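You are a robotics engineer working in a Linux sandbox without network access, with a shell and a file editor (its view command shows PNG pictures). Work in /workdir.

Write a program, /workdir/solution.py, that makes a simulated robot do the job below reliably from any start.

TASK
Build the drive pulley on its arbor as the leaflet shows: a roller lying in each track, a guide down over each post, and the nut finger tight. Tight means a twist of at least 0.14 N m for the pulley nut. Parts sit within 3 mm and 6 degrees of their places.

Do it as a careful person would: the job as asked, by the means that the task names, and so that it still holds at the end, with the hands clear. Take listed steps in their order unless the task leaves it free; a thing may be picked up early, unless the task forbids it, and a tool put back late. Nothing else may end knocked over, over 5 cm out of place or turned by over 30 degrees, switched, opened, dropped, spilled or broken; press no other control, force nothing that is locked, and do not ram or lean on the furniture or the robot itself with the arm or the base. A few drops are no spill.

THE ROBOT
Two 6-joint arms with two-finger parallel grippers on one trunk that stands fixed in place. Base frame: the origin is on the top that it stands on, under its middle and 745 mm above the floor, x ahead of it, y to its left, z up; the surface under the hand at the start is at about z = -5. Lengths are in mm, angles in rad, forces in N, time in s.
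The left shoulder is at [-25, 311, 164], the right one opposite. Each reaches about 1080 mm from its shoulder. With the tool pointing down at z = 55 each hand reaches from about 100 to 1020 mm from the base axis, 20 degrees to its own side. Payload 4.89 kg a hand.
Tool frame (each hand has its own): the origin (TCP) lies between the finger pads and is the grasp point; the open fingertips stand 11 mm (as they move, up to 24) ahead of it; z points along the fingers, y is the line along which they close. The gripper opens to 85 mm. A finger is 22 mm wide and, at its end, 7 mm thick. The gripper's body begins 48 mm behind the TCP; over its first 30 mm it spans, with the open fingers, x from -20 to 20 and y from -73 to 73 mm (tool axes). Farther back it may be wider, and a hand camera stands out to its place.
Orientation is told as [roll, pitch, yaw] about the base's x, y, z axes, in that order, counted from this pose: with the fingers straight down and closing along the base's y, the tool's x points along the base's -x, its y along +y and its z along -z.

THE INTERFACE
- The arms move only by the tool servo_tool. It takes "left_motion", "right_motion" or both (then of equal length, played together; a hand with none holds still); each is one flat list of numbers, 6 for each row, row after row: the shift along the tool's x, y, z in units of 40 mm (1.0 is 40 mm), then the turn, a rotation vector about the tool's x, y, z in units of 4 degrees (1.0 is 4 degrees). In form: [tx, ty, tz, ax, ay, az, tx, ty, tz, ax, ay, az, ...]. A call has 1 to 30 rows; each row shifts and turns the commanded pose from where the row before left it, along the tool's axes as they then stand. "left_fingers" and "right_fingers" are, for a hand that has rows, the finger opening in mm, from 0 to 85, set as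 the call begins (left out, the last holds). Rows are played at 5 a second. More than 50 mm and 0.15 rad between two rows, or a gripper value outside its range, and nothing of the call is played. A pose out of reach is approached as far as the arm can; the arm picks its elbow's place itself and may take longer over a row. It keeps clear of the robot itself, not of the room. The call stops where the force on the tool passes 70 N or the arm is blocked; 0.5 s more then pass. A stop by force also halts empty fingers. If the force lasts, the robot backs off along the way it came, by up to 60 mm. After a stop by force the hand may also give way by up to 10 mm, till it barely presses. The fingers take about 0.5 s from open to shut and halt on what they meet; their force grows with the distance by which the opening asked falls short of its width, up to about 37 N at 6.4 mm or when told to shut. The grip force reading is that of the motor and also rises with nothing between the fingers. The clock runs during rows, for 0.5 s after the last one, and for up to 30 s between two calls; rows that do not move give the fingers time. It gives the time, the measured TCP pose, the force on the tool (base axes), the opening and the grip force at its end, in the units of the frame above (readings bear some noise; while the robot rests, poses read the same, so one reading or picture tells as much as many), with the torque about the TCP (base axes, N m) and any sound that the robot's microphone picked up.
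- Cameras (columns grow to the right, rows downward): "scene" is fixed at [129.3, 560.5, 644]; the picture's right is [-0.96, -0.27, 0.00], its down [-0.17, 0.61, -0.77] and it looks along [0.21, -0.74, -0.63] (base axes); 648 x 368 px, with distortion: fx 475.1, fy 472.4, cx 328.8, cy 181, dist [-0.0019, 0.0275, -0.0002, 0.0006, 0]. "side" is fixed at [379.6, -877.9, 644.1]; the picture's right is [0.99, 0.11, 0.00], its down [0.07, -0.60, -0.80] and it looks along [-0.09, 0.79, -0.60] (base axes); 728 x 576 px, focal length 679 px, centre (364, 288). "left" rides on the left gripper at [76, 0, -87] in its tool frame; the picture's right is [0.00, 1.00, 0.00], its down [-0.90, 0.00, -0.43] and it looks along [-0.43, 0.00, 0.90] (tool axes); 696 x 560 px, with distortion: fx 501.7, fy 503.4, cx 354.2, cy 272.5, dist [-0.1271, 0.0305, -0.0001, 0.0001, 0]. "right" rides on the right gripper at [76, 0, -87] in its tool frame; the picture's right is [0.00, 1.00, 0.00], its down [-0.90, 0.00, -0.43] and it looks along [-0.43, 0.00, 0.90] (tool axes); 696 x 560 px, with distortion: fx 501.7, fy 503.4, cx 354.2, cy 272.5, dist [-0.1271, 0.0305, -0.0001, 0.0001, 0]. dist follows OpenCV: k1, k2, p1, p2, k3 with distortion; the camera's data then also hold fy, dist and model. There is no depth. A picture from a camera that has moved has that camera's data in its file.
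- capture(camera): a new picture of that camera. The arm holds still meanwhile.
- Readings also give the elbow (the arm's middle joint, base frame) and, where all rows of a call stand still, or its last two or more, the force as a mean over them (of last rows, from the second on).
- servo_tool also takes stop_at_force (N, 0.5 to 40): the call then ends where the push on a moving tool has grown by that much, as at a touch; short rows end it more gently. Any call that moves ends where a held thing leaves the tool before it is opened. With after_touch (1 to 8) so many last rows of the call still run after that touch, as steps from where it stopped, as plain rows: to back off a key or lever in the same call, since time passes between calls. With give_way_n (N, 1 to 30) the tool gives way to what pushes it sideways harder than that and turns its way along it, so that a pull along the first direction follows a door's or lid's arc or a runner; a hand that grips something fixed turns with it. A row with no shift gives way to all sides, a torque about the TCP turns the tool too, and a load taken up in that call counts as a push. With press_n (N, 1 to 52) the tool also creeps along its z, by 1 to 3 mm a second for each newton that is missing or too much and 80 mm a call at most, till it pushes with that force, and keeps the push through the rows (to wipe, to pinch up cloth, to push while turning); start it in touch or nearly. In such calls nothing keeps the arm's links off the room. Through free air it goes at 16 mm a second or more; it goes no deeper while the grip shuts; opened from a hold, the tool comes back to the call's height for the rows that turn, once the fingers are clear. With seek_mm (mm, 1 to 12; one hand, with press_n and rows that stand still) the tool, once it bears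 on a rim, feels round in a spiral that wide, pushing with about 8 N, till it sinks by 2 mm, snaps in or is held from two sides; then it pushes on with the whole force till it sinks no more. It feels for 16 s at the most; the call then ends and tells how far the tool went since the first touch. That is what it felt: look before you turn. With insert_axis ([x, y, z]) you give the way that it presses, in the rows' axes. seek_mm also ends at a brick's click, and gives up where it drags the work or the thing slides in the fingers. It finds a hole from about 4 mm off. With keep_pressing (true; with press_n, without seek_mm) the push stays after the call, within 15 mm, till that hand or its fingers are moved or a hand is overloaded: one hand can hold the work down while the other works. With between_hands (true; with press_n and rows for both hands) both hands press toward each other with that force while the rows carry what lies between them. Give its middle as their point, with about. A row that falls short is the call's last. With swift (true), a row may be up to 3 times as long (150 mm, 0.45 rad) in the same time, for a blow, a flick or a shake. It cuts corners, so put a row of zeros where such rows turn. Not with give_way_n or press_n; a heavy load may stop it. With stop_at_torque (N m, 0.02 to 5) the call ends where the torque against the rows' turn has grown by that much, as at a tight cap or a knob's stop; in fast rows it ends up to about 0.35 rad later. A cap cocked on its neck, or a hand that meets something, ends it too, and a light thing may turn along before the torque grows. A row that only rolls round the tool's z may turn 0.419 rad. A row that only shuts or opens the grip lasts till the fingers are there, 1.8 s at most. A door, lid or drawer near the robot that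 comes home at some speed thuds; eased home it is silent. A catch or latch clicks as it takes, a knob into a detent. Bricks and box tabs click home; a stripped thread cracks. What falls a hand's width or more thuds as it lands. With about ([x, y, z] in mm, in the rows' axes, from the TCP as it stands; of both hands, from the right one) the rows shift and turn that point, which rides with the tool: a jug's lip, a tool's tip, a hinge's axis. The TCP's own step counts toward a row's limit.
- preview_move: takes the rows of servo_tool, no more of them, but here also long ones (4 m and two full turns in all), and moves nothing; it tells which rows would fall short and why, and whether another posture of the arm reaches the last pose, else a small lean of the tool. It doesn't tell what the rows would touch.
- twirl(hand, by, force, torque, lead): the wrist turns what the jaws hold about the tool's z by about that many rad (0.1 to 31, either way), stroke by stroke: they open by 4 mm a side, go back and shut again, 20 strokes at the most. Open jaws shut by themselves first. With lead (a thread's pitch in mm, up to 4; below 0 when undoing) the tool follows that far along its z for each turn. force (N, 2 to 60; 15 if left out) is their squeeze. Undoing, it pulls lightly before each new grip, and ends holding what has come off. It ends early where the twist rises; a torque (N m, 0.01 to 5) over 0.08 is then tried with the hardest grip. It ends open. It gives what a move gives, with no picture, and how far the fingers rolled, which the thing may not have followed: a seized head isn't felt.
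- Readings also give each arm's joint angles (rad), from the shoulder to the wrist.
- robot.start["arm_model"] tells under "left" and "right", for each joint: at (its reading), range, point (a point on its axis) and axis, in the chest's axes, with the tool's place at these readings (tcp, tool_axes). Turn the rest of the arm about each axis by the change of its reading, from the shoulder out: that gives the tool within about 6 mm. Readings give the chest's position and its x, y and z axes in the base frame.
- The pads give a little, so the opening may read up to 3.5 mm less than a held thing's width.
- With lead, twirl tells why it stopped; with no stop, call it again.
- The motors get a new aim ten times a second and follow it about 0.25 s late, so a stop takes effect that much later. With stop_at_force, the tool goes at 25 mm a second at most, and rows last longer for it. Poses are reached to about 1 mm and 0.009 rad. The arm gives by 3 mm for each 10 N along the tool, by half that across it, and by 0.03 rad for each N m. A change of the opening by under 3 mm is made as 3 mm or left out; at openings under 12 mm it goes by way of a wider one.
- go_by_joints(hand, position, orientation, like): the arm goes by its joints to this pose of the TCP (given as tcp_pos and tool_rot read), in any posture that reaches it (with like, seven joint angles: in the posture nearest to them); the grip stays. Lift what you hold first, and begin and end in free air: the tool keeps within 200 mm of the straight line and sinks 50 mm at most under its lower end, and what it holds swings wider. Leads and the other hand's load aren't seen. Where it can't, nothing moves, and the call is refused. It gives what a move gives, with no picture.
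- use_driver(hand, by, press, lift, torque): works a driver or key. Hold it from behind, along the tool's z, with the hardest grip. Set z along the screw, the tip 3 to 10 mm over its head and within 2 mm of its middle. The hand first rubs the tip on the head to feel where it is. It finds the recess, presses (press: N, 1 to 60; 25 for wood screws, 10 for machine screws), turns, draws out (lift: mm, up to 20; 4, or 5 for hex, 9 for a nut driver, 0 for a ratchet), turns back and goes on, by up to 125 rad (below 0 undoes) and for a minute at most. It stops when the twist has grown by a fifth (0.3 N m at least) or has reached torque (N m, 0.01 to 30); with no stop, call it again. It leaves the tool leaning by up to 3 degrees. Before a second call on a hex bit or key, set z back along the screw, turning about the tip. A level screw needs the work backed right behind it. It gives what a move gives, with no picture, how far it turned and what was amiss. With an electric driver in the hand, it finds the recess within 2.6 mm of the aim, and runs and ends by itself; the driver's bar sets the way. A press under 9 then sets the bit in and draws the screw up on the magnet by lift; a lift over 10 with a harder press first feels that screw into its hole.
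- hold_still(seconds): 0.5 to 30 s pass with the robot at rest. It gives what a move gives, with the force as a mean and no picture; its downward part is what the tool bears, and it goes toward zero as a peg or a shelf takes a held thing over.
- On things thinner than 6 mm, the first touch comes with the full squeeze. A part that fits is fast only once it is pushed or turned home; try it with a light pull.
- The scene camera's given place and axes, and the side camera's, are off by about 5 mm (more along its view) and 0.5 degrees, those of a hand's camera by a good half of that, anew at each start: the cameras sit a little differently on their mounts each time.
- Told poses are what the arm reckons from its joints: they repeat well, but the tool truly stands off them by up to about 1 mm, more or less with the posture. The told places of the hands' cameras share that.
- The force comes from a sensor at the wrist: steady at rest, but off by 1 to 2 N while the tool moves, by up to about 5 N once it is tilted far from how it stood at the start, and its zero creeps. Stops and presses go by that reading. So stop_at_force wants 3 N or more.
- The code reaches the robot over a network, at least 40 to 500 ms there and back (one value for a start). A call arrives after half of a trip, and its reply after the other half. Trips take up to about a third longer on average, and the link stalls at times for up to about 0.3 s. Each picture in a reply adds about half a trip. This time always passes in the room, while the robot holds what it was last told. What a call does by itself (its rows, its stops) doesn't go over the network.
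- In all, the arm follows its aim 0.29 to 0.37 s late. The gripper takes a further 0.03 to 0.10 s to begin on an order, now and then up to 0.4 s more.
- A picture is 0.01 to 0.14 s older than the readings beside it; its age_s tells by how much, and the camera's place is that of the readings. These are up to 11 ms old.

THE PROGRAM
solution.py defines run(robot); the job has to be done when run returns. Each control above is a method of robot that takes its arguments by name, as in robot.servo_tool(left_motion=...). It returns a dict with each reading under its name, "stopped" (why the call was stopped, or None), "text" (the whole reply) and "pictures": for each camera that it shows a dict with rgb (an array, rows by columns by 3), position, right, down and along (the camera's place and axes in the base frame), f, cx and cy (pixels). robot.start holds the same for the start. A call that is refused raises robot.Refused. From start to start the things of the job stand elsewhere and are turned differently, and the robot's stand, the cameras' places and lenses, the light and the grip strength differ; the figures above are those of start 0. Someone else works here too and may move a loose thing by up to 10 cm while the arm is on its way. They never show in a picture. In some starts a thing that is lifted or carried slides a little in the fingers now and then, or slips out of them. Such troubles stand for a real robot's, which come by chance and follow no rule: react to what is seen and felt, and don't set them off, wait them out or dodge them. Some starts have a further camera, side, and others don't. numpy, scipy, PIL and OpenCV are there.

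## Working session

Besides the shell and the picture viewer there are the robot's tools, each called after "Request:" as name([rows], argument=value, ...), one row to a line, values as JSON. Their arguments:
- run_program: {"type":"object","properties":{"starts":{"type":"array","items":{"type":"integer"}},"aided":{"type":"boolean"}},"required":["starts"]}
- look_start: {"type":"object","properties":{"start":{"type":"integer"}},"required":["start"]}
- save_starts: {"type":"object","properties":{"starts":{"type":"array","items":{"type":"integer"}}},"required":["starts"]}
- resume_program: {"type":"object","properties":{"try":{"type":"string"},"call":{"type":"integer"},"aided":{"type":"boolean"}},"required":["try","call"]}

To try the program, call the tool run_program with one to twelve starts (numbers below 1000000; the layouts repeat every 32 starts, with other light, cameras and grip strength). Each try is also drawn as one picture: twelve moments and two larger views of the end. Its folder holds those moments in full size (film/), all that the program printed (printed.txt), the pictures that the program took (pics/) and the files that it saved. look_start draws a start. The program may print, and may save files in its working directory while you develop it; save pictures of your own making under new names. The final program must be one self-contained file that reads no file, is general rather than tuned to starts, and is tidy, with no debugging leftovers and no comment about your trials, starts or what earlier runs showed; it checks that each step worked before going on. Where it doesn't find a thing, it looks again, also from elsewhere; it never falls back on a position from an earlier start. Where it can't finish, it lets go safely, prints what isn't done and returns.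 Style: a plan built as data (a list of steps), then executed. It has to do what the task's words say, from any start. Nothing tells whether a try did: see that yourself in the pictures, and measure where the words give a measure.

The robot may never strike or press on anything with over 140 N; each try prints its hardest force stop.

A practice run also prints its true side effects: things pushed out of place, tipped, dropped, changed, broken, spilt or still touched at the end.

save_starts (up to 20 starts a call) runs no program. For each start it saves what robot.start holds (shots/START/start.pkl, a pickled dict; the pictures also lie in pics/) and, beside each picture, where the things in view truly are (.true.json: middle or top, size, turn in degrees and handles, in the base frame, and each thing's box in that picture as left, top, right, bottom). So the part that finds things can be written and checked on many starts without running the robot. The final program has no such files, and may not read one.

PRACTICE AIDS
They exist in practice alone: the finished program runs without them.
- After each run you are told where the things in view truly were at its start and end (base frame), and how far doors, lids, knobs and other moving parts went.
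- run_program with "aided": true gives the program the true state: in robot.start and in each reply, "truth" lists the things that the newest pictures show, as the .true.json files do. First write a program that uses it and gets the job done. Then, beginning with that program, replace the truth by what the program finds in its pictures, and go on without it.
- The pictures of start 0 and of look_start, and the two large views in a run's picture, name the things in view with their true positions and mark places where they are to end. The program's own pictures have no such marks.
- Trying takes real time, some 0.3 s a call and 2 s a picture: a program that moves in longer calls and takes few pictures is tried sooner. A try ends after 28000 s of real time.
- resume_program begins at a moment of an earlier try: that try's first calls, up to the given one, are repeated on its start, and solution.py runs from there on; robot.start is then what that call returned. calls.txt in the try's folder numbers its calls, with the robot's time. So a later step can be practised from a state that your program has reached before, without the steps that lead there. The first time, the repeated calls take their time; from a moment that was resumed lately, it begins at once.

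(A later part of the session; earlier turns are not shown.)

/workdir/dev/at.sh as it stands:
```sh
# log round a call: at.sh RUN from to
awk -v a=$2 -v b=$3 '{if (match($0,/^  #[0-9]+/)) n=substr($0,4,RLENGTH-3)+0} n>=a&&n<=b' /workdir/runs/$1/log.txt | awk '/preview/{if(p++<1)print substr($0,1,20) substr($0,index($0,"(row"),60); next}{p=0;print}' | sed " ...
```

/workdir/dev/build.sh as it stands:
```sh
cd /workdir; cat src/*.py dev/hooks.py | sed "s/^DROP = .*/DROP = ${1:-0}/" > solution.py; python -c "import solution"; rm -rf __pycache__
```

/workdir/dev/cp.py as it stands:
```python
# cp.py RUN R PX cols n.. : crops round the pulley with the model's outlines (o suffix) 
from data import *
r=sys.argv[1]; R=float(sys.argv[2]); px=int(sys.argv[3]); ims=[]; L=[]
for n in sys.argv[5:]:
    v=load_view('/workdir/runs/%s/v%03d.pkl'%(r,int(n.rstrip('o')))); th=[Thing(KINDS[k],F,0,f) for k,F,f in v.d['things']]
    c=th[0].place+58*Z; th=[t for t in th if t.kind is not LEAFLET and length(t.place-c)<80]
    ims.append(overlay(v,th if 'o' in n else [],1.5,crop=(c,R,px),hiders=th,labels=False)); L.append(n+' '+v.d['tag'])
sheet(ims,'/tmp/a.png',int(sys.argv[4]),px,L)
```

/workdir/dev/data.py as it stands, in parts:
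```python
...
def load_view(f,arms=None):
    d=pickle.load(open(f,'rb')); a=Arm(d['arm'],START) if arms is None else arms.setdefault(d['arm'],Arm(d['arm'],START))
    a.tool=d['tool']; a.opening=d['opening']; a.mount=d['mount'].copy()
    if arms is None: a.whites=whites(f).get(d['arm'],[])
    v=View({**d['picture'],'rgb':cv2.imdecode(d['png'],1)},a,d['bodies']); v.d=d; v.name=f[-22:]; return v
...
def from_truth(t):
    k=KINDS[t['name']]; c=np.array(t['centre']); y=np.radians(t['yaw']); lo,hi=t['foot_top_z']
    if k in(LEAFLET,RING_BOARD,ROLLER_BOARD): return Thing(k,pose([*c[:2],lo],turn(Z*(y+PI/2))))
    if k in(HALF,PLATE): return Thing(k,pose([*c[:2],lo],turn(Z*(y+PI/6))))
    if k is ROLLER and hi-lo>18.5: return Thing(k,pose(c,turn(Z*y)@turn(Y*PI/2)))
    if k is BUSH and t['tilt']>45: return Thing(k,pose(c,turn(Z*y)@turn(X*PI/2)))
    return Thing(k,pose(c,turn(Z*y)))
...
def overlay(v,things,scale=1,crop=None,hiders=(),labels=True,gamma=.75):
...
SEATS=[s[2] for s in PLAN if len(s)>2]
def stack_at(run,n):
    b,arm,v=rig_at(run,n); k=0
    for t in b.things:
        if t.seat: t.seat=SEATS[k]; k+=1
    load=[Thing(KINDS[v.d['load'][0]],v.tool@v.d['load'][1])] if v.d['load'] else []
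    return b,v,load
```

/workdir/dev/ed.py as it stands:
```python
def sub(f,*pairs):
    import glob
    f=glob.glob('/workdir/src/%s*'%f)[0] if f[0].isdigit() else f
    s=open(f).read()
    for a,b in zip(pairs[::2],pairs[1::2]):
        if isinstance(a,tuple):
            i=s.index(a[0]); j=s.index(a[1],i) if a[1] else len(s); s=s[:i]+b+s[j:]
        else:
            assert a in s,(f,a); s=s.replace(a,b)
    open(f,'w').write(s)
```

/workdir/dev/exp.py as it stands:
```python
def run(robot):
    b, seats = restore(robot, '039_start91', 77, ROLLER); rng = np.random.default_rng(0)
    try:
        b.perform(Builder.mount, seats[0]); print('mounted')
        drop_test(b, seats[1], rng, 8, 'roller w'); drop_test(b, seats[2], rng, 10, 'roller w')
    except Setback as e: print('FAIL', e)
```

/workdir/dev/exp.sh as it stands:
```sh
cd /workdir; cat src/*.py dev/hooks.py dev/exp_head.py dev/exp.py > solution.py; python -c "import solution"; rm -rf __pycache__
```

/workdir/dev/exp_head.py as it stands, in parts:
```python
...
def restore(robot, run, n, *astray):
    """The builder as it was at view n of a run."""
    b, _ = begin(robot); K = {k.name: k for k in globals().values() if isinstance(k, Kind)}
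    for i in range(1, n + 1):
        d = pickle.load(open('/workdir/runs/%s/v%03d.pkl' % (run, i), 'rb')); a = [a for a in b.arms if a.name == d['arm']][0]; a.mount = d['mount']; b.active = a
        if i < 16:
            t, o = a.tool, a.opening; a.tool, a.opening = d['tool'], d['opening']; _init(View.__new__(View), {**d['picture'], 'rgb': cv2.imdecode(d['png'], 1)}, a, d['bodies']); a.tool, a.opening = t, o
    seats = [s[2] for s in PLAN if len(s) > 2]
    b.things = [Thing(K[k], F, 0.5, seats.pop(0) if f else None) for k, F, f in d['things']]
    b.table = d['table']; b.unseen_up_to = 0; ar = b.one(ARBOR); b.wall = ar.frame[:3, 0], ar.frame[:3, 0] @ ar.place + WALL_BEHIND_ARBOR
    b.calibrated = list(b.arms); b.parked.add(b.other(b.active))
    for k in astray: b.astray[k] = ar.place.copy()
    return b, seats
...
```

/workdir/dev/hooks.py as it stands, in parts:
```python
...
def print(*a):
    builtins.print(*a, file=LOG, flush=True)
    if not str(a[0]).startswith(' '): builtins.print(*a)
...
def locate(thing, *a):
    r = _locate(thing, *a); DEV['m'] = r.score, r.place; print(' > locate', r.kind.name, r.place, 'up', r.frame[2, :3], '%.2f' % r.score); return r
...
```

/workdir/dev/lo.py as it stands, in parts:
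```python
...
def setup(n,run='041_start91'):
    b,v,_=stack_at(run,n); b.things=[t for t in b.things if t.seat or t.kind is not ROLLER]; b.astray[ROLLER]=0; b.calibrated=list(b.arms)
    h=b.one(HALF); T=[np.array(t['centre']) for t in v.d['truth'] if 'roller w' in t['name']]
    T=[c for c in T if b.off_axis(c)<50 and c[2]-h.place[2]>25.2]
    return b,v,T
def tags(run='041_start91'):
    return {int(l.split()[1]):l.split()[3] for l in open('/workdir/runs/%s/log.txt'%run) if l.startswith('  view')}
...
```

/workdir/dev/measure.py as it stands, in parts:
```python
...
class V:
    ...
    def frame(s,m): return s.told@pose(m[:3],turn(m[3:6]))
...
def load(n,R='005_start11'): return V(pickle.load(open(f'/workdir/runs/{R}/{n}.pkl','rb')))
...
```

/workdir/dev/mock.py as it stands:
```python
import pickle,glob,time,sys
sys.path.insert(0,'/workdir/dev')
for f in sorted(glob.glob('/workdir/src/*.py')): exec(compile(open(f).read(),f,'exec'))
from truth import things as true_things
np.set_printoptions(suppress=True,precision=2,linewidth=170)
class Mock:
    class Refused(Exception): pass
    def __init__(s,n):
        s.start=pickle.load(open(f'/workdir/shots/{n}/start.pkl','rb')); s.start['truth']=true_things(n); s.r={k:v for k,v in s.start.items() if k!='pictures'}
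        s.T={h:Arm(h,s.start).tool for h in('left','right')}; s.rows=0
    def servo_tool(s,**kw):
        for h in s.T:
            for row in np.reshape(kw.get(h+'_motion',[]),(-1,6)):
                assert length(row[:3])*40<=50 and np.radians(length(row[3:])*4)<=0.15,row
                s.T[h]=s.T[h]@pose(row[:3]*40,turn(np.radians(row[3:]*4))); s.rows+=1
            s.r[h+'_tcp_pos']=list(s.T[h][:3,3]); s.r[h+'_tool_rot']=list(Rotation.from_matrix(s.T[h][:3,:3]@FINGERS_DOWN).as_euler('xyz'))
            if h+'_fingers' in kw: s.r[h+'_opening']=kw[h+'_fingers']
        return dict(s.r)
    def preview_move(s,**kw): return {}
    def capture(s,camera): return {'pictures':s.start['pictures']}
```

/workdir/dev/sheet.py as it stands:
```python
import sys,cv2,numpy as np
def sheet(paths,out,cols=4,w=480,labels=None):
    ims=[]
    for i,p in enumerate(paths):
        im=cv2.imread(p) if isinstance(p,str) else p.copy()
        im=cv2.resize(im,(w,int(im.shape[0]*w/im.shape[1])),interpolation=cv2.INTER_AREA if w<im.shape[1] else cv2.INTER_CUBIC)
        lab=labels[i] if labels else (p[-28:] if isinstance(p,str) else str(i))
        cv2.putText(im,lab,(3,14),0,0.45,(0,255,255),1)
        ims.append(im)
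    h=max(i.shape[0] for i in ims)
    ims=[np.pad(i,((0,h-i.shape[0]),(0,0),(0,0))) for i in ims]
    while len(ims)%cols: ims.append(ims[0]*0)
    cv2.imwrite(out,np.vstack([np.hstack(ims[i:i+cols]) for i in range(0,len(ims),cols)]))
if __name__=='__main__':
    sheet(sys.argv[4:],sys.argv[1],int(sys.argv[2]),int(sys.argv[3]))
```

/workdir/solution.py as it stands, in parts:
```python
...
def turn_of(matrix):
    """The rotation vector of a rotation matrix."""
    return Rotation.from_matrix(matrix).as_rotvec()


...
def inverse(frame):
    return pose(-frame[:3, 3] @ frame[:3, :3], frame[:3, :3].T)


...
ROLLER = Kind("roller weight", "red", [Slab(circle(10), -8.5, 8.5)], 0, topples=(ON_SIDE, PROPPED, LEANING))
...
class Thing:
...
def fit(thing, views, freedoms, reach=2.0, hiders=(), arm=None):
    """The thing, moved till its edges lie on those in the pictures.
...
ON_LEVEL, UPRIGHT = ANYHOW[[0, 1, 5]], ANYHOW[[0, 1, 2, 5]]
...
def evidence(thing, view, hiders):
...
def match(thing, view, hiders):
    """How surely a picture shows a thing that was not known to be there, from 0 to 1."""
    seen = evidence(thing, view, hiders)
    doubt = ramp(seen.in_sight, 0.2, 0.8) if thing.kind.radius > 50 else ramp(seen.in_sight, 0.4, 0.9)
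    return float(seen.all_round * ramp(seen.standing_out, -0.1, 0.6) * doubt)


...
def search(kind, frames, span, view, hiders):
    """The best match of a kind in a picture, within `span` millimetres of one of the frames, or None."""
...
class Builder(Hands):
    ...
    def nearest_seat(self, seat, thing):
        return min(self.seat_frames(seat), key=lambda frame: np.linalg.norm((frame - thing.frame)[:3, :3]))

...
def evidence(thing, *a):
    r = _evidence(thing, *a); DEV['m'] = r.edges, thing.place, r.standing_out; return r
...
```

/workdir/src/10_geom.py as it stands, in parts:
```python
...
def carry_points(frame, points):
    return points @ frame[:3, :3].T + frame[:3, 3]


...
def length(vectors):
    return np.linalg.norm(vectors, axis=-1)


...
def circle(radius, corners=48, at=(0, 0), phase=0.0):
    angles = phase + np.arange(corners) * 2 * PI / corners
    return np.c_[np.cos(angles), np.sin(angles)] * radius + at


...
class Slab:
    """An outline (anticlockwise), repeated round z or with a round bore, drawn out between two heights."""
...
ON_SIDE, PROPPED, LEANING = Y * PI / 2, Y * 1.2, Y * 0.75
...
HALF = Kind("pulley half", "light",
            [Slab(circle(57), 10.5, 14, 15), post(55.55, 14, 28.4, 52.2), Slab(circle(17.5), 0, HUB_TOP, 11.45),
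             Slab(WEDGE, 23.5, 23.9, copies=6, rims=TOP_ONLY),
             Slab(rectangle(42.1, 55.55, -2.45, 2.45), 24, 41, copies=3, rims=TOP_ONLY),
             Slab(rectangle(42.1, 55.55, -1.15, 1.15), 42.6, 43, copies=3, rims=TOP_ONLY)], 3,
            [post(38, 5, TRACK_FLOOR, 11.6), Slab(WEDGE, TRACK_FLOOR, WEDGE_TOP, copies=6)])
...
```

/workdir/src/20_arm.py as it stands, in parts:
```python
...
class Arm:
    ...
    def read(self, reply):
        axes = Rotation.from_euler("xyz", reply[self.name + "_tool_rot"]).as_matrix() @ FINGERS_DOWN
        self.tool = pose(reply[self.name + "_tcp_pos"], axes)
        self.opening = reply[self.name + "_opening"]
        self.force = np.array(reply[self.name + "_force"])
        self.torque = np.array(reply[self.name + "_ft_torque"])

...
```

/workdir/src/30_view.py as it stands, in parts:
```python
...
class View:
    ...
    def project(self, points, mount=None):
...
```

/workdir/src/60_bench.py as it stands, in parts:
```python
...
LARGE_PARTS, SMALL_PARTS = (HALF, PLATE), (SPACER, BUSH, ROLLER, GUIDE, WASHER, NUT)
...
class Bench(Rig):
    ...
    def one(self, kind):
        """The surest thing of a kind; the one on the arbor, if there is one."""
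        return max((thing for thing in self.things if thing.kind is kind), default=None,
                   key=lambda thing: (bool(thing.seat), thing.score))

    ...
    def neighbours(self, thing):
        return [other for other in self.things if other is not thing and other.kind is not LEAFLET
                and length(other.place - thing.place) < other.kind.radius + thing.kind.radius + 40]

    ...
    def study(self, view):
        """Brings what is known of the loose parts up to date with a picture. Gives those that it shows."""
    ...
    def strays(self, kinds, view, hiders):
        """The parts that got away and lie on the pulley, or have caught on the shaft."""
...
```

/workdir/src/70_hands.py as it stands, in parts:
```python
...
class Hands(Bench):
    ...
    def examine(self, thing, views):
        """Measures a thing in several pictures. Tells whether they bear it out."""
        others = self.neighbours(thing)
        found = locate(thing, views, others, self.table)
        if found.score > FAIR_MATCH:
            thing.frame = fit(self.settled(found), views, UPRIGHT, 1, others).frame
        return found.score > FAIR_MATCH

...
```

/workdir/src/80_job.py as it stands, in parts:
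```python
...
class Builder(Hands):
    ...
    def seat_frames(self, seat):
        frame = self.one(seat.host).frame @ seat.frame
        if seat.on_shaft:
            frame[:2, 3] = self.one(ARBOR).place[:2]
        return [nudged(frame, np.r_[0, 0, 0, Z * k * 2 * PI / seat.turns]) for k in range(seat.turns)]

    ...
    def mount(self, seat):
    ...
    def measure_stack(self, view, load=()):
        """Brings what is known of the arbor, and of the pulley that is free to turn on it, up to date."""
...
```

View /tmp/a.png

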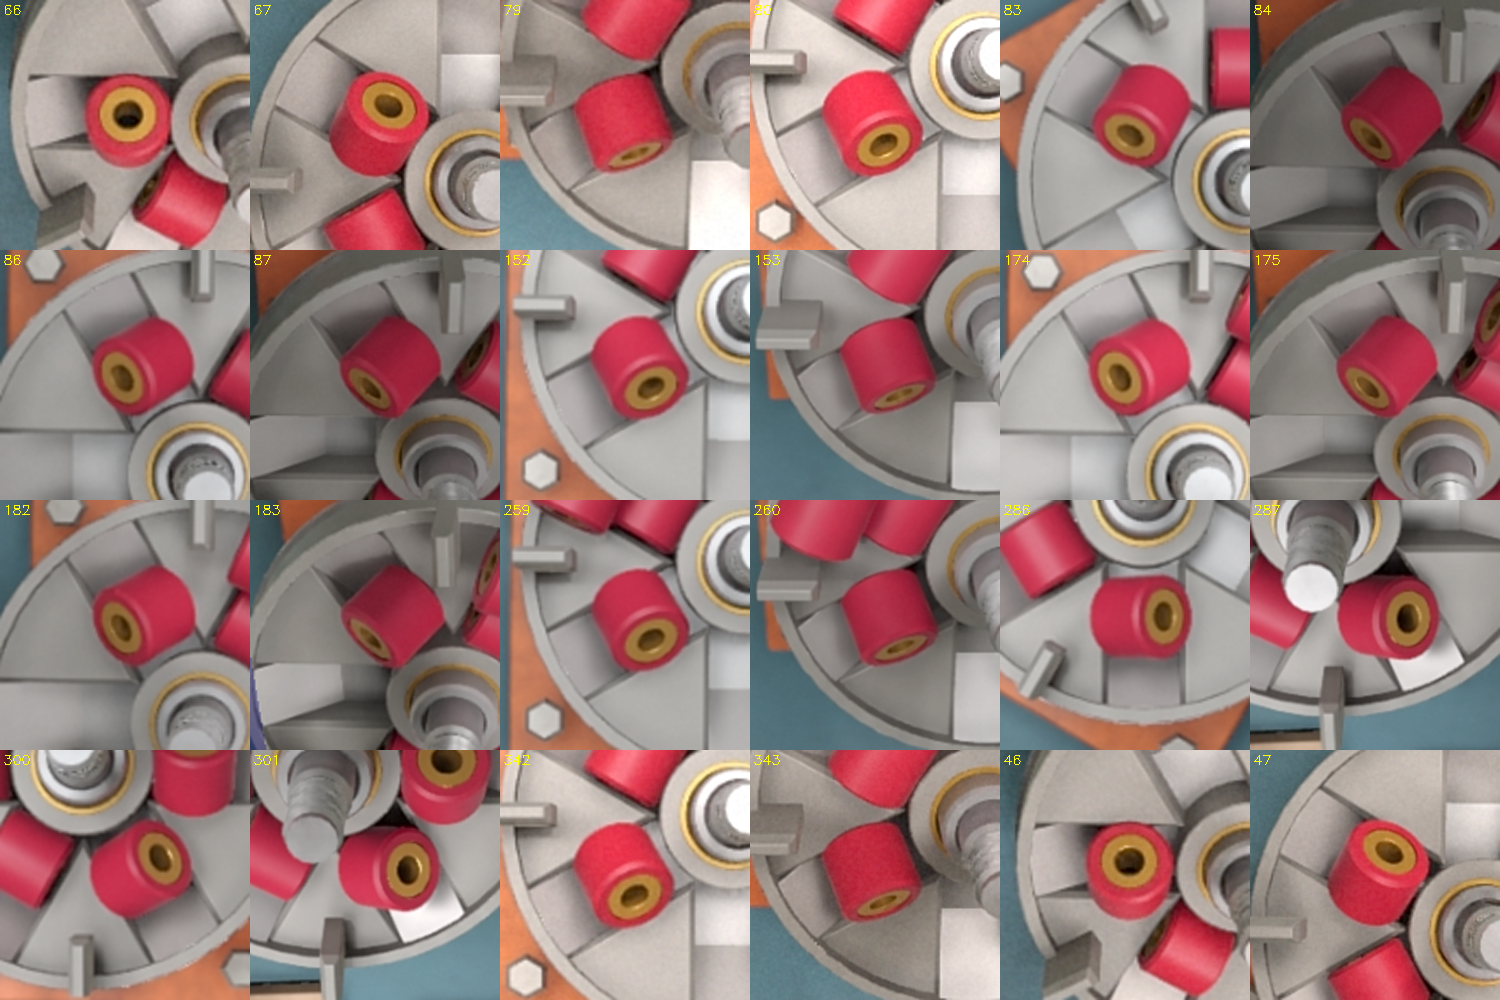

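```bash
cd /workdir; cat src/*.py > bak/v9.py; cd dev; python - <<'E'
from ed import sub
sub('10','''[Slab(circle(10), -8.5, 8.5)], 0, topples=(ON_SIDE, PROPPED, LEANING))''','''[Slab(circle(10), -8.5, 8.5), Slab(circle(6), -8.5, 8.5, 3.2)], 0,
              topples=(ON_SIDE, PROPPED, LEANING))''')
E
sh build.sh; time (./py lo.py 0 > /tmp/l0 & ./py lo.py 1 > /tmp/l1; wait); cat /tmp/l0 /tmp/l1
```

```text
3 7(0.7)>0.4 a0.0 | 66 3(0.7)>1.5 a0.8 | 79 9(0.6)>x | 86 5(0.7)>5.1 a0.7 | 98 5(0.6)>4.7 a0.7 | 105 4(0.8)>3.6 a0.7 | 152 5(0.6)>4.1 a0.7 | 161 5(0.6)>4.0 a0.7 | 174 9(0.6)>2.5 a0.0
174 8(0.7)>x | 178 10(0.7)>4.3 a0.0 | 178 9(0.7)>x | 185 - | 185 13(0.5)>6.2 a0.0 | 190 2(0.6)>0.6 a0.0 | 190 2(0.7)>0.9 a0.7 | 199 6(0.5)>5.5 a0.0 | 199 6(0.8)>7.9 a0.7
203 6(0.4)>4.7 a0.2 | 203 5(0.7)>4.4 a0.8 | 220 9(0.6)>2.9 a0.0 | 220 5(0.6)>4.7 a0.6 | 259 4(0.6)>6.3 a0.0 | 259 8(0.6)>3.2 a0.2 | 265 10(0.7)>5.5 a0.2 | 265 9(0.6)>x | 270 -
270 8(0.6)>4.6 a0.0 | 278 8(0.4)>x | 278 5(0.5)>3.8 a0.8 | 282 10(0.7)>6.0 a0.2 | 282 9(0.6)>x | 289 9(0.6)>8.8 a0.0 | 300 5(0.6)>3.7 a0.8 | 300 4(0.6)>3.1 a0.7 | 305 5(0.7)>4.9 a0.5
305 4(0.6)>4.8 a0.4 | 309 4(0.7)>4.2 a0.7 | 309 3(0.6)>4.3 a0.7 | 314 8(0.4)>7.0 a0.6 | 314 14(0.6)>x | 321 1(0.8)>0.8 a0.7 | 321 - | 328 13(0.6)>x | 345 14(0.6)>6.8 a0.2
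349 12(0.4)>x | 363 4(0.6)>5.4 a0.7 | 413 8(0.6)>5.4 a0.2 | 417 5(0.6)>8.2 a0.6 | 425 4(0.7)>3.7 a0.7
[50, np.int64(5), np.int64(33)]
46 3(0.8)>1.2 a0.7 | 83 5(0.6)>5.7 a0.7 | 90 6(0.6)>4.7 a0.5 | 101 6(0.6)>6.1 a0.7 | 109 4(0.6)>4.3 a0.8 | 154 14(0.6)>x | 163 4(0.7)>5.2 a0.4 | 176 4(0.6)>6.7 a0.0 | 176 13(0.6)>8.2 a0.3
182 4(0.7)>4.8 a0.2 | 182 10(0.7)>x | 187 10(0.7)>4.0 a0.0 | 187 9(0.7)>x | 196 7(0.4)>x | 196 2(0.7)>1.2 a0.8 | 201 4(0.5)>x | 201 8(0.5)>x | 210 5(0.5)>6.1 a0.0
210 5(0.6)>6.3 a0.7 | 229 - | 229 5(0.6)>4.4 a0.7 | 263 8(0.4)>4.8 a0.2 | 263 4(0.7)>4.3 a0.8 | 268 5(0.5)>5.2 a0.0 | 268 4(0.5)>x | 276 5(0.4)>5.8 a0.2 | 276 3(0.6)>3.7 a0.7
280 5(0.4)>7.4 a0.2 | 280 5(0.7)>4.1 a0.8 | 286 4(0.5)>4.0 a0.7 | 303 5(0.4)>4.2 a0.7 | 303 12(0.6)>8.5 a0.0 | 307 - | 307 14(0.6)>x | 312 6(0.6)>6.9 a0.6 | 312 5(0.6)>5.2 a0.7
318 4(0.7)>3.8 a0.7 | 318 4(0.7)>6.8 a0.3 | 325 3(0.7)>1.7 a0.7 | 342 3(0.6)>1.8 a0.7 | 347 5(0.6)>5.1 a0.7 | 351 5(0.6)>5.2 a0.7 | 365 4(0.7)>3.0 a0.7 | 415 14(0.6)>x | 421 5(0.6)>4.3 a0.8
429 5(0.7)>3.6 a0.7
[46, np.int64(4), np.int64(31)]
real	1m44.699s
user	3m24.247s
sys	0m0.584s
```

```bash
cd /workdir/dev; cat > lo4.py <<'E'
from lo import *
ims=[];L=[]
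for n in map(int,sys.argv[1:]):
    b,v,T=setup(n); c=T[-1]
    found=b.strays(SMALL_PARTS,v,b.things); v2=load_view('/workdir/runs/041_start91/v%03d.pkl'%(n+1))
    F=[t for t in found if length((t.place-c)[:2])<13]
    if not F: continue
    t=F[0]; ims.append(overlay(v,[t],1.5,crop=(c,24,250),hiders=b.neighbours(t),labels=False)); L.append('%d %.2f'%(n,t.score))
    f=locate(t,[v,v2],b.neighbours(t),b.table)
    for w in v,v2: ims.append(overlay(w,[f],1.5,crop=(c,24,250),hiders=b.neighbours(t),labels=False)); L.append('%.2f %s'%(f.score,np.round(f.place-c)))
sheet(ims,'/tmp/a.png',6,250,L)
E
./py lo4.py 86 105 152 79 199 220 286 342
```

```text
(no output)
```

View /tmp/a.png

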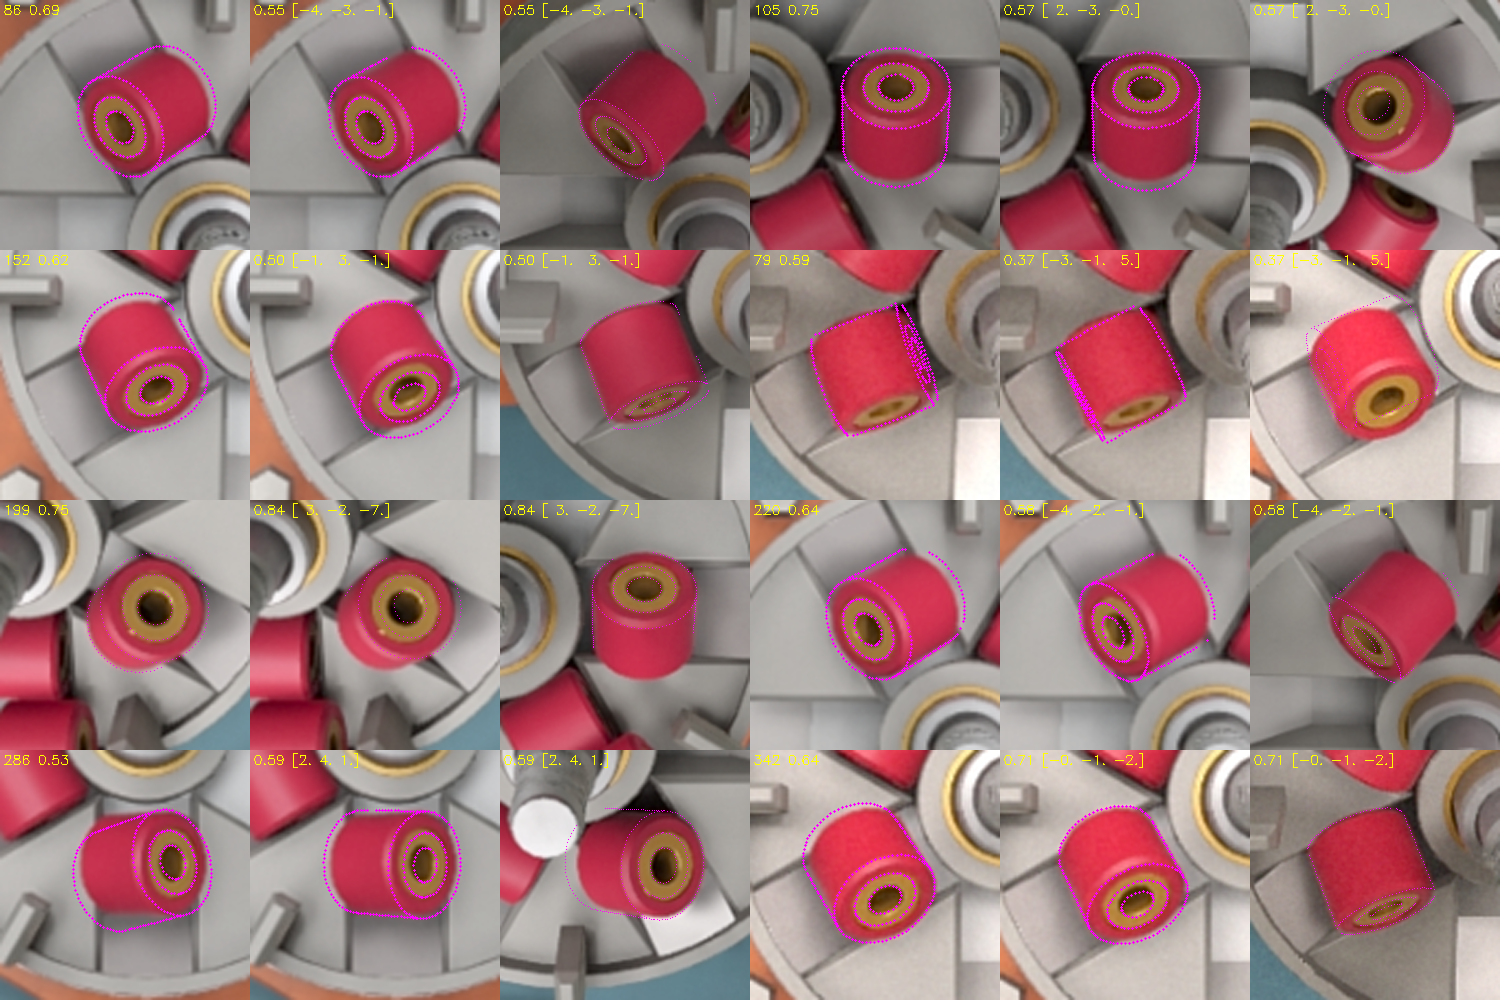

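```bash
cd /workdir/dev; cat > t1.py <<'E'
from data import *
for run in '039_start91','041_start91':
    seen={}
    for f in sorted(glob.glob('/workdir/runs/%s/v*.pkl'%run)):
        d=pickle.load(open(f,'rb')); seen.setdefault((d['arm'],tuple(np.round(d['mount'],3))),[]).append(f[-7:-4])
    for k,v in seen.items(): print(run,k[0],np.array(k[1]),len(v),v[0],v[-1])
E
./py t1.py
```

```text
039_start91 right [0. 0. 0. 0. 0. 0.] 8 001 013
039_start91 left [0. 0. 0. 0. 0. 0.] 5 004 008
039_start91 right [ 2.79  1.11 -9.7  -0.    0.   -0.  ] 127 014 173
039_start91 left [-2.17  1.65 -6.48 -0.   -0.    0.  ] 33 089 121
041_start91 right [ 2.79  1.11 -9.7  -0.    0.   -0.  ] 194 001 746
041_start91 left [0. 0. 0. 0. 0. 0.] 553 028 747
```

```bash
cd /workdir/dev; python - <<'E'
import pickle,glob
m=pickle.load(open('/workdir/runs/039_start91/v089.pkl','rb'))['mount']
for f in glob.glob('/workdir/runs/041_start91/v*.pkl'):
    d=pickle.load(open(f,'rb'))
    if d['arm']=='left': d['mount']=m.copy(); pickle.dump(d,open(f,'wb'))
s=open('exp_head.py').read()
s=s.replace("    seats = [s[2]","""    import glob
    for f in sorted(glob.glob('/workdir/runs/%s/v*.pkl' % run)):
        e = pickle.load(open(f, 'rb')); [a for a in b.arms if a.name == e['arm']][0].mount = e['mount']
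    assert all(a.mount.any() for a in b.arms)
    seats = [s[2]""")
open('exp_head.py','w').write(s)
s=open('lo.py').read()
s=s.replace("    h=b.one(HALF); T=","    b.measure_stack(v); b.measure_stack(v)\n    h=b.one(HALF); T=")
open('lo.py','w').write(s)
E
time (./py lo.py 0 > /tmp/l0 & ./py lo.py 1 > /tmp/l1; wait); cat /tmp/l0 /tmp/l1
cp ../src/10_geom.py /tmp/10_core.py
python - <<'E'
from ed import sub
sub('10','''[Slab(circle(10), -8.5, 8.5), Slab(circle(6), -8.5, 8.5, 3.2)], 0,
              topples=(ON_SIDE, PROPPED, LEANING))''','''[Slab(circle(10), -8.5, 8.5)], 0, topples=(ON_SIDE, PROPPED, LEANING))''')
E
sh build.sh; (./py lo.py 0 > /tmp/l0 & ./py lo.py 1 > /tmp/l1; wait); tail -qn1 /tmp/l0 /tmp/l1
```

```text
3 7(0.7)>0.4 a0.0 | 66 4(0.7)>1.5 a0.8 | 79 9(0.6)>x | 86 2(0.8)>0.9 a0.6 | 98 2(0.8)>1.0 a0.6 | 105 2(0.8)>0.5 a0.7 | 152 1(0.8)>0.9 a0.7 | 161 2(0.8)>1.3 a0.7 | 174 1(0.6)>0.7 a0.0
174 2(0.7)>1.1 a0.7 | 178 0(0.7)>0.2 a0.0 | 178 2(0.6)>1.1 a0.7 | 185 - | 185 3(0.6)>1.5 a0.8 | 190 2(0.6)>0.5 a0.0 | 190 2(0.7)>1.0 a0.7 | 199 1(0.6)>1.9 a0.0 | 199 2(0.8)>1.1 a0.7
203 9(0.5)>4.3 a0.2 | 203 2(0.8)>1.3 a0.7 | 220 1(0.7)>1.0 a0.0 | 220 2(0.7)>0.8 a0.7 | 259 1(0.7)>2.3 a0.1 | 259 1(0.7)>1.4 a0.7 | 265 1(0.7)>0.9 a0.0 | 265 2(0.6)>0.8 a0.8 | 270 1(0.7)>2.0 a0.2
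270 2(0.7)>0.4 a0.7 | 278 1(0.6)>1.6 a0.2 | 278 2(0.7)>1.1 a0.8 | 282 2(0.7)>x | 282 2(0.6)>1.2 a0.8 | 289 2(0.6)>1.3 a0.7 | 300 1(0.7)>1.1 a0.7 | 300 2(0.7)>1.0 a0.7 | 305 1(0.7)>0.8 a0.7
305 2(0.7)>0.9 a0.7 | 309 1(0.8)>1.1 a0.7 | 309 2(0.7)>1.1 a0.7 | 314 1(0.6)>1.5 a0.7 | 314 3(0.5)>1.0 a0.7 | 321 1(0.8)>0.8 a0.7 | 321 - | 328 3(0.6)>1.8 a0.8 | 345 3(0.6)>1.4 a0.7
349 3(0.6)>1.3 a0.7 | 363 2(0.7)>1.1 a0.7 | 413 2(0.7)>1.1 a0.7 | 417 2(0.7)>0.4 a0.7 | 425 1(0.8)>0.9 a0.7
[50, np.int64(41), np.int64(5)]
46 3(0.8)>1.2 a0.7 | 83 2(0.8)>0.9 a0.7 | 90 2(0.8)>1.3 a0.7 | 101 3(0.6)>1.0 a0.7 | 109 2(0.7)>0.9 a0.7 | 154 9(0.6)>x | 163 2(0.8)>0.8 a0.7 | 176 - | 176 4(0.5)>x
182 1(0.7)>0.5 a0.0 | 182 2(0.6)>0.4 a0.7 | 187 1(0.7)>0.7 a0.0 | 187 2(0.7)>1.8 a0.7 | 196 7(0.3)>x | 196 2(0.7)>1.1 a0.8 | 201 1(0.6)>1.9 a0.0 | 201 2(0.7)>0.5 a0.8 | 210 1(0.6)>1.6 a0.0
210 2(0.8)>1.8 a0.7 | 229 1(0.6)>2.4 a0.2 | 229 2(0.7)>1.9 a0.7 | 263 1(0.5)>0.8 a0.0 | 263 2(0.8)>1.1 a0.7 | 268 2(0.6)>2.6 a0.2 | 268 11(0.6)>x | 276 2(0.5)>3.7 a0.0 | 276 2(0.7)>1.3 a0.8
280 1(0.5)>1.4 a0.0 | 280 2(0.8)>1.2 a0.8 | 286 2(0.7)>1.1 a0.7 | 303 2(0.5)>1.5 a0.7 | 303 2(0.7)>1.8 a0.8 | 307 - | 307 2(0.7)>0.6 a0.7 | 312 1(0.7)>1.8 a0.7 | 312 2(0.7)>0.6 a0.7
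318 1(0.8)>0.8 a0.7 | 318 2(0.8)>0.7 a0.7 | 325 2(0.7)>1.7 a0.7 | 342 3(0.6)>1.8 a0.7 | 347 2(0.7)>1.0 a0.7 | 351 2(0.7)>1.1 a0.7 | 365 2(0.8)>1.0 a0.7 | 415 2(0.6)>0.8 a0.7 | 421 2(0.7)>0.8 a0.8
429 9(0.7)>2.2 a0.4
[46, np.int64(33), np.int64(7)]
[50, np.int64(32), np.int64(11)]
[46, np.int64(29), np.int64(10)]
real	1m13.820s
user	2m21.913s
sys	0m0.580s
```

```bash
cd /workdir/dev; cat st.py; cat rb.sh; sed -n 1,40p rb2.py; ls /tmp/rb* 2>/dev/null | head; ls ../runs | tail -30 | tr '\n' ' '
```

```text
import re,glob,collections,numpy as np,sys
D=collections.defaultdict(list)
for f in glob.glob('/workdir/runs/0[3-9]*/log.txt'):
    tag=''
    for l in open(f):
        m=re.match(r'  view (\d+) \w+ (\w+)',l)
        if m: n,tag=m.groups()
        m=re.search(r'> sits cpu \S+ (.*) (True|False) m (\S+) c (\S+)',l)
        if m: D[m[1],tag=='found_in'].append((float(m[3]),float(m[4]),m[2][0],f.split('/')[3].replace('_start','_')+':'+n))
for (k,fi),L in sorted(D.items()):
    A=np.array([x[:2] for x in L])
    if not fi:
        print(k,len(L),'m',np.percentile(A[:,0],[0,5,50]).round(2),'c',np.percentile(A[:,1],[0,5,50]).round(2),'| rejected:',*['%.2f/%.2f %s'%(x[0],x[1],x[3]) for x in L if x[2]=='F'][:9])
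    else:
        F=[x for x in L if x[2]=='F']
        print('   absent?',len(F),*['%.2f/%.2f %s'%(x[0],x[1],x[3]) for x in sorted(F,key=lambda x:-x[0]-x[1])[:4]],'| max m',max([x[0] for x in F],default=0),'| found',*['%.2f/%.2f'%x[:2] for x in L if x[2]=='T'][:6])
print()
for (k,fi),L in sorted(D.items()):
    T=[x for x in L if x[2]=='T']
    if T and (not fi or 'roller' in k): print(k,fi,'low m:',*['%.2f/%.2f %s'%(x[0],x[1],x[3]) for x in sorted(T)[:5]],'low c:',*['%.2f/%.2f'%(x[0],x[1]) for x in sorted(T,key=lambda x:x[1])[:4]])
./py rb.py 0 /tmp/${1}0.pkl & ./py rb.py 1 /tmp/${1}1.pkl; wait; ./py rb2.py $1 v
import pickle,sys,numpy as np,collections
D=[pickle.load(open('/tmp/%s%d.pkl'%(sys.argv[1],k),'rb')) for k in (0,1)]; R=D[0][0]+D[1][0]; FP=D[0][1]+D[1][1]
print('time',D[0][2],D[1][2])
for k in sorted({r[3] for r in R}):
    o=[k[-12:]]
    for lo,hi in((0,300),(300,400),(400,560)):
        a=np.array([r[5] for r in R if r[3]==k and lo<r[4]<=hi]); o.append('%d/%d'%((a==0).sum(),len(a)))
    f=np.array([r[4] for r in FP if r[3]==k]); print(*o,'FP',len(f),(f>.5).sum(),(f>.65).sum())
    if len(sys.argv)>2: print('    ',*['%s:%d%s(e%.2f c%.2f)'%(r[0].replace('_start','_'),r[1],r[2],r[6],r[7]) for r in R if r[3]==k and r[4]<330 and not r[5]][:8])
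/tmp/rb_list.pkl
/tmp/rbq.txt
036_start72 036_start73 036_start74 037_start67 037_start75 037_start76 037_start77 037_start78 037_start79 037_start80 037_start81 037_start82 037_start83 037_start84 037_start85 038_start75 039_start86 039_start87 039_start88 039_start89 039_start90 039_start91 039_start92 039_start93 039_start94 039_start95 039_start96 039_start98 040_start91 041_start91 
```

```bash
cd /workdir/dev; cat rb.py; cat > ra.py <<'E'
# A/B of the roller's core edges: sits statistics and examine
from data import *
import solution as S, sys
core=int(sys.argv[1])
if core: ROLLER.slabs.append(Slab(circle(6), -8.5, 8.5, 3.2))
out=[];ex=[]
for f in sorted(glob.glob('/workdir/runs/03[79]_*/log.txt')):
    run=f.split('/')[3]; G={}
    for l in open(f):
        m=re.match(r'  view (\d+) \w+ (\w+)',l)
        if m: n,tag=int(m[1]),m[2]; G[n]=tag
        if re.search(r'> sits cpu \S+ roller.* True',l):
            b,v,_=stack_at(run,n); R=[t for t in b.stack if t.kind is ROLLER]
            if not R: continue
            part=R[-1]; b.measure_stack(v); others,seat=b.neighbours(part),b.nearest_seat(part.seat,part)
            found=fit(Thing(ROLLER,seat),[v],0.3*ON_LEVEL,2,others); e=evidence(found,v,others); off=inverse(seat)@found.frame
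            out.append((e.edges,e.standing_out,e.in_sight,length(off[:3,3]),length(turn_of(off[:3,:3])[:2])))
out=np.array(out); print(core,len(out)); print(np.percentile(out,[0,3,50,97,100],axis=0).round(2))
E
time (./py ra.py 0 > /tmp/l0 & ./py ra.py 1 > /tmp/l1; wait); cat /tmp/l0 /tmp/l1
```

```text
from data import *
import collections
# recognition benchmark: rb.py part(0/1) outfile [kindword]
def vis(t,p,far):
    x,y,z=np.array([p['right'],p['down'],p['along']])@(np.array(t['centre'])-p['position'])
    return abs(x/z)<0.55 and -0.45<y/z<0.1 and length(np.array([x,y,z]))<(560 if far else 330)
if not os.path.exists('/tmp/rb_list.pkl'):
    L=[]; cnt=collections.Counter()
    for r in sorted(os.listdir('/workdir/runs'),reverse=True):
        st=r.split('_')[1]
        if int(r[:3])<22: continue
        for f in sorted(glob.glob(f'/workdir/runs/{r}/v*.pkl'))[:130]:
            d=pickle.load(open(f,'rb'))
            if d['tag'] not in('survey','fetch','make_room') or not d['truth'] or 'things' not in d: continue
            if r in('027_start15','027_start29') and d['arm']=='left': continue
            far=d['picture']['position'][2]>380
            ks=[(st,d['arm'],far,t['name']) for t in d['truth'] if t['name'] in KINDS and KINDS[t['name']] in SMALL_PARTS+LARGE_PARTS and t['foot_top_z'][0]<20 and vis(t,d['picture'],far)]
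            if any(cnt[k]<(1 if far else 2) for k in ks): L.append(f); cnt.update(set(ks))
    pickle.dump(L,open('/tmp/rb_list.pkl','wb')); print(len(L)); sys.exit()
L=pickle.load(open('/tmp/rb_list.pkl','rb'))[int(sys.argv[1])::2]; R=[]; FP=[]; t0=time.time()
for f in L:
    r,n=f.split('/')[3],int(f[-7:-4]); b,arm,v=rig_at(r,n)
    b.things=[t for t in b.things if t.seat or t.kind not in SMALL_PARTS+(RAIL,RAILS)]
    seen=b.study(v); tr=[from_truth(t) for t in v.d['truth'] if t['name'] in KINDS and KINDS[t['name']] in SMALL_PARTS+LARGE_PARTS]
    for t in tr:
        s=v.silhouette([t])
        if t.foot>20 or not v.shows(carry_points(t.frame,t.kind.hull)).all() or (s&(v.relief([o for o in tr+b.loose(ARBOR,LEAFLET) if o is not t])>t.top+2)).sum()>0.1*s.sum(): continue
        m=[x.score for x in seen if x.kind is t.kind and length(v.project(x.place)-v.project(t.place))<8*v.scale(t.place)]
        e=evidence(fit(t,[v],ON_LEVEL,3),v,[])
        R.append((r,n,arm.name[0],t.kind.name,length(t.place-v.eye),max(m,default=0),e.all_round,e.standing_out,t.place))
    FP+=[(r,n,arm.name[0],x.kind.name,x.score,x.place) for x in seen if not any(x.kind is t.kind and length(v.project(x.place)-v.project(t.place))<12*v.scale(t.place) for t in tr)]
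pickle.dump((R,FP,time.time()-t0),open(sys.argv[2],'wb'))
0 131
[[0.62 0.45 0.57 0.08 0.  ]
 [0.69 0.58 0.79 0.25 0.  ]
 [0.82 0.92 0.8  0.8  0.01]
 [0.87 0.95 0.86 1.63 0.03]
 [0.9  0.96 0.87 1.92 0.06]]
1 131
[[0.59 0.45 0.54 0.11 0.  ]
 [0.72 0.58 0.82 0.27 0.  ]
 [0.85 0.92 0.85 0.8  0.01]
 [0.89 0.95 0.89 1.61 0.04]
 [0.9  0.96 0.9  1.73 0.06]]
real	0m47.175s
user	1m29.461s
sys	0m1.063s
```

```bash
cd /workdir/dev; cat > ra2.py <<'E'
# sits on cocked rollers; examine of ordinary loose rollers
from lo import *
core=int(sys.argv[1])
if core: ROLLER.slabs.append(Slab(circle(6), -8.5, 8.5, 3.2))
G=tags(); out=[]
for n in [n for n in G if n<440 and G[n] in('fetch','reach_for','found_in')][::2]:
    b,v,T=setup(n)
    for seat in SEATS:
        if seat.kind is not ROLLER or any(t.seat is seat for t in b.things): continue
        F=b.seat_frames(seat)[0]
        if not any(length(c-F[:3,3])<9 for c in T) or length(v.project(F[:3,3])-v.centre)>170: continue
        part=Thing(ROLLER,F,seat=seat); others=b.neighbours(part)
        found=fit(Thing(ROLLER,F),[v],0.3*ON_LEVEL,2,others); e=evidence(found,v,others); off=inverse(F)@found.frame
        out.append((e.edges,e.standing_out,e.in_sight,length(off[:3,3]),length(turn_of(off[:3,:3])[:2]),n))
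out=np.array(out); print(core,len(out)); ok=out[(out[:,3]<2.8)&(out[:,4]<.12)&(out[:,2]>.3)]; print(ok[np.argsort(-ok[:,0])][:5].round(2))
E=[]
for f in sorted(glob.glob('/workdir/runs/037_*/log.txt')):
    run=f.split('/')[3]; G=tags(run)
    for n in G:
        if G[n]=='fetch' and G.get(n+1)=='reach_for':
            b,v,_=stack_at(run,n); k=len(b.stack)-1
            if k>=len(SEATS) or SEATS[k].kind is not ROLLER or not v.d['truth']: continue
            v2=load_view('/workdir/runs/%s/v%03d.pkl'%(run,n+1)); tip=carry_points(v2.tool,70*Z)
            T=min([from_truth(t) for t in v.d['truth'] if 'roller w' in t['name']],key=lambda t:length(t.place-tip))
            F=[t for t in b.study(v) if t.kind is ROLLER and length(t.place-T.place)<12]
            if not F: E.append((0,0,99,9)); continue
            t=F[0]; s=t.score; f=locate(t,[v,v2],b.neighbours(t),b.table); b.examine(t,[v,v2])
            E.append((s,f.score,length(t.place-T.place),np.arccos(min(1,abs(t.frame[:3,2]@T.frame[:3,2])))))
print(len(E)); print(np.percentile(E,[0,3,50,90,97,100],axis=0).round(2))
E
time (./py ra2.py 0 > /tmp/l0 & ./py ra2.py 1 > /tmp/l1; wait); cat /tmp/l0 /tmp/l1
```

```text
0 127
[[  0.54   0.82   0.8    1.4    0.01 261.  ]
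 [  0.53   0.81   0.74   0.74   0.   319.  ]
 [  0.52   0.95   0.45   2.47   0.01 267.  ]
 [  0.49   0.82   0.72   0.56   0.04   3.  ]
 [  0.46   0.7    0.77   0.87   0.02 265.  ]]
69
[[0.83 0.73 0.11 0.  ]
 [0.84 0.76 0.18 0.  ]
 [0.87 0.88 0.74 0.01]
 [0.89 0.9  1.45 0.01]
 [0.89 0.91 1.6  0.02]
 [0.93 0.91 1.79 0.02]]
1 127
[[  0.45   0.8    1.     0.4    0.01   5.  ]
 [  0.45   0.49   0.95   0.8    0.03  88.  ]
 [  0.43   0.5    0.68   1.42   0.04 309.  ]
 [  0.38   0.55   1.     0.9    0.02 281.  ]
 [  0.37   0.54   0.93   0.91   0.02 421.  ]]
69
[[0.81 0.68 0.06 0.  ]
 [0.84 0.71 0.14 0.  ]
 [0.88 0.88 0.76 0.01]
 [0.9  0.9  1.33 0.02]
 [0.9  0.91 1.62 0.02]
 [0.93 0.93 1.88 0.04]]
real	4m35.160s
user	8m51.038s
sys	0m1.582s
```

```bash
cd /workdir/dev; cp /tmp/10_core.py ../src/10_geom.py; python - <<'E'
from ed import sub
sub('80','signs=(0.58, 0.35)','signs=(0.54, 0.35)')
E
sed -i "s/rng, 8, 'roller w'/rng, 6, 'roller w'/; s/rng, 10, 'roller w'/rng, 6, 'roller w'/" exp.py; sh exp.sh
```

```text
(no output)
```

Request:
resume_program(try="039_start91", call=347, aided=true)

```text
start 91: the program ran to its end; ended at 2644 s after 898 calls; force stops 0; side effects: none; picture: runs/042_start91/film.png
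truly, at the start (base frame, mm): black spacer ring middle [425.0, -251.0, 19.0], turned -91.0 degrees; steel bush middle [124.0, -156.0, 17.0], turned -89.0 degrees; pulley half middle [152.0, 50.0, 21.0], turned -81.0 degrees; ramp plate middle [409.0, 98.0, 6.0], turned -134.0 degrees; pulley washer middle [425.0, -301.0, 19.0], turned -91.0 degrees; roller weight middle [402.0, -449.0, 9.0], turned 110.0 degrees; roller weight middle [231.0, -150.0, 9.0], turned -76.0 degrees; roller weight middle [352.0, -215.0, 17.0], turned 177.0 degrees; roller weight middle [545.0, -106.0, 9.0], turned 153.0 degrees; roller weight middle [262.0, -439.0, 9.0], turned -151.0 degrees; roller weight middle [281.0, -129.0, 9.0], turned -92.0 degrees; nylon guide middle [303.0, -93.0, 8.0], turned 81.0 degrees; nylon guide middle [368.0, -6.0, 8.0], turned -1.0 degrees; nylon guide middle [150.0, -202.0, 8.0], turned -11.0 degrees; pulley nut middle [177.0, -67.0, 6.0], turned 77.0 degrees; leaflet middle [673.0, -57.0, 132.0], turned -91.0 degrees
truly, at the end (base frame, mm): black spacer ring middle [369.0, -100.0, 31.0], turned 74.0 degrees; steel bush middle [369.0, -100.0, 50.0], turned -114.0 degrees; pulley half middle [370.0, -100.0, 54.0], turned -119.0 degrees; ramp plate middle [409.0, 98.0, 6.0], turned -134.0 degrees; pulley washer middle [425.0, -301.0, 19.0], turned -91.0 degrees; roller weight middle [383.0, -123.0, 55.0], turned 32.0 degrees; roller weight middle [341.0, -100.0, 56.0], turned -89.0 degrees; roller weight middle [356.0, -124.0, 56.0], turned -29.0 degrees; roller weight middle [355.0, -76.0, 56.0], turned 32.0 degrees; roller weight middle [395.0, -135.0, 67.0], turned 138.0 degrees; roller weight middle [383.0, -75.0, 56.0], turned 151.0 degrees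; nylon guide middle [314.0, 231.0, 8.0], turned -23.0 degrees; nylon guide middle [435.0, 230.0, 8.0], turned 44.0 degrees; nylon guide middle [150.0, -202.0, 8.0], turned -11.0 degrees; pulley nut middle [177.0, -67.0, 6.0], turned 77.0 degrees
mounted
DROP 0 #88 v21: r35 a272 z28.9 y5 t111
! #108 v27 take: the fingers met something on their way to the roller weight
DROP 1 #162 v38: r28 a330 z26.9 y90 t89
DROP 2 #217 v51: r28 a267 z26.9 y92 t77
DROP 3 #274 v64: r29 a270 z26.9 y89 t123
DROP 4 #329 v77: r28 a268 z26.9 y92 t92
! #351 v83 take: the fingers missed the roller weight
! #371 v87 set_down: the held thing left the tool
DROP 5 #406 v95: r40 a302 z32.9 y167 t90
DROP 0 #531 v127: r44 a274 z34.9 y12 t58
! #714 v179 fetch: no roller weight was found within reach
! #898 v231 fetch: no roller weight was found within reach
FAIL no roller weight was found within reach
```

```bash
cd /workdir/dev; sh at.sh 042_start91 531 640 150 | grep -v "servo\|preview" | head -50; ./py cp.py 042_start91 75 370 4 128 129 130 131 132o 133o 134o 135o
```

```text
  #531 left 7  [398.6, -86.8, 209.1] F [-0.6, 0.5, -0.4] o 25.2  
  view 128 left 
DROP 0 #531 v127: r44 a274 z34.9 y12 t58
  #534 left 5 {'left': 85.0} [392.9, -81.2, 147.7] F [-0.9, 0.7, 0.3] o 85.3  
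  view 129 left found_in
 > measure_stack arbor [-0.21 -0.02  0.  ] 0.0 pulley half [-0.15  0.01  0.  ] -0.0
 > sits roller weight False m 0.13 c -0.01 off [-0.88  1.15  0.  ]
 > found_in False
  #537 left 7 {'left': 85.0} [396.4, -114.8, 162.5] F [-0.5, 0.8, 1.3] o 85.3  
  view 130 left fetch
 > study roller[ 398 -136   69]0.44
  #540 left 24 {'left': 85.0} [407.3, -133.8, 211.2] F [-0.6, 0.9, -0.2] o 85.3  
  view 131 left fetch
 > study
  #543 left 12 {'left': 85.0} [326.8, -130.8, 156.5] F [-0.4, 1.3, -0.4] o 85.3  
  view 132 left fetch
 > study roller[ 399 -135   61]0.46
  #546 left 7 {'left': 85.0} [414.8, -107.7, 200.3] F [-1.3, 0.2, 0.2] o 85.3  
  view 133 left fetch
 > study
  #549 left 15 {'left': 85.0} [367.6, -85.8, 164.8] F [0.0, 0.4, 0.9] o 85.3  
  view 134 left fetch
 > study roller[ 399 -139   61]0.39
  #552 left 6 {'left': 85.0} [426.1, -154.4, 199.6] F [-0.3, 0.6, 1.2] o 85.3  
  view 135 left fetch
 > study
  #555 left 16 {'left': 85.0} [462.4, -66.3, 102.3] F [-1.2, -0.4, 0.6] o 85.3  
  view 136 left fetch
 > study roller[ 408 -123   69]0.35 roller[ 396 -139   61]0.38
  #558 left 10 {'left': 85.0} [369.5, -155.2, 200.1] F [0.2, 1.8, -1.6] o 85.3  
  view 137 left fetch
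 > study
  #561 left 13 {'left': 85.0} [385.1, 1.2, 103.1] F [-1.0, 0.0, -0.3] o 85.3  
  view 138 left fetch
 > study
  #564 left 8 {'left': 85.0} [285.8, -37.2, 102.0] F [-0.6, 1.4, -1.1] o 85.3  
  view 139 left fetch
 > study
  #567 left 11 {'left': 85.0} [275.2, -127.1, 103.1] F [-0.7, 1.6, -1.5] o 85.3  
  view 140 left fetch
 > study
  #570 left 8 {'left': 85.0} [350.0, -190.4, 102.4] F [-0.3, 1.2, -0.6] o 85.3  
  view 141 left fetch
 > study roller[ 392 -138   68]0.54 roller[ 403 -129   61]0.45
  #573 left 10 {'left': 85.0} [418.4, -101.5, 200.0] F [-2.1, -0.3, 0.4] o 85.3  
  view 142 left fetch
 > study
  #576 left 12 {'left': 85.0} [224.3, -99.2, 328.8] F [-0.8, 0.7, -0.1] o 85.3  
  view 143 left fetch
 > study nut[176 -67   5]0.86 guide[ 149 -203    7]0.75 roller[ 395 -136   69]0.57
```

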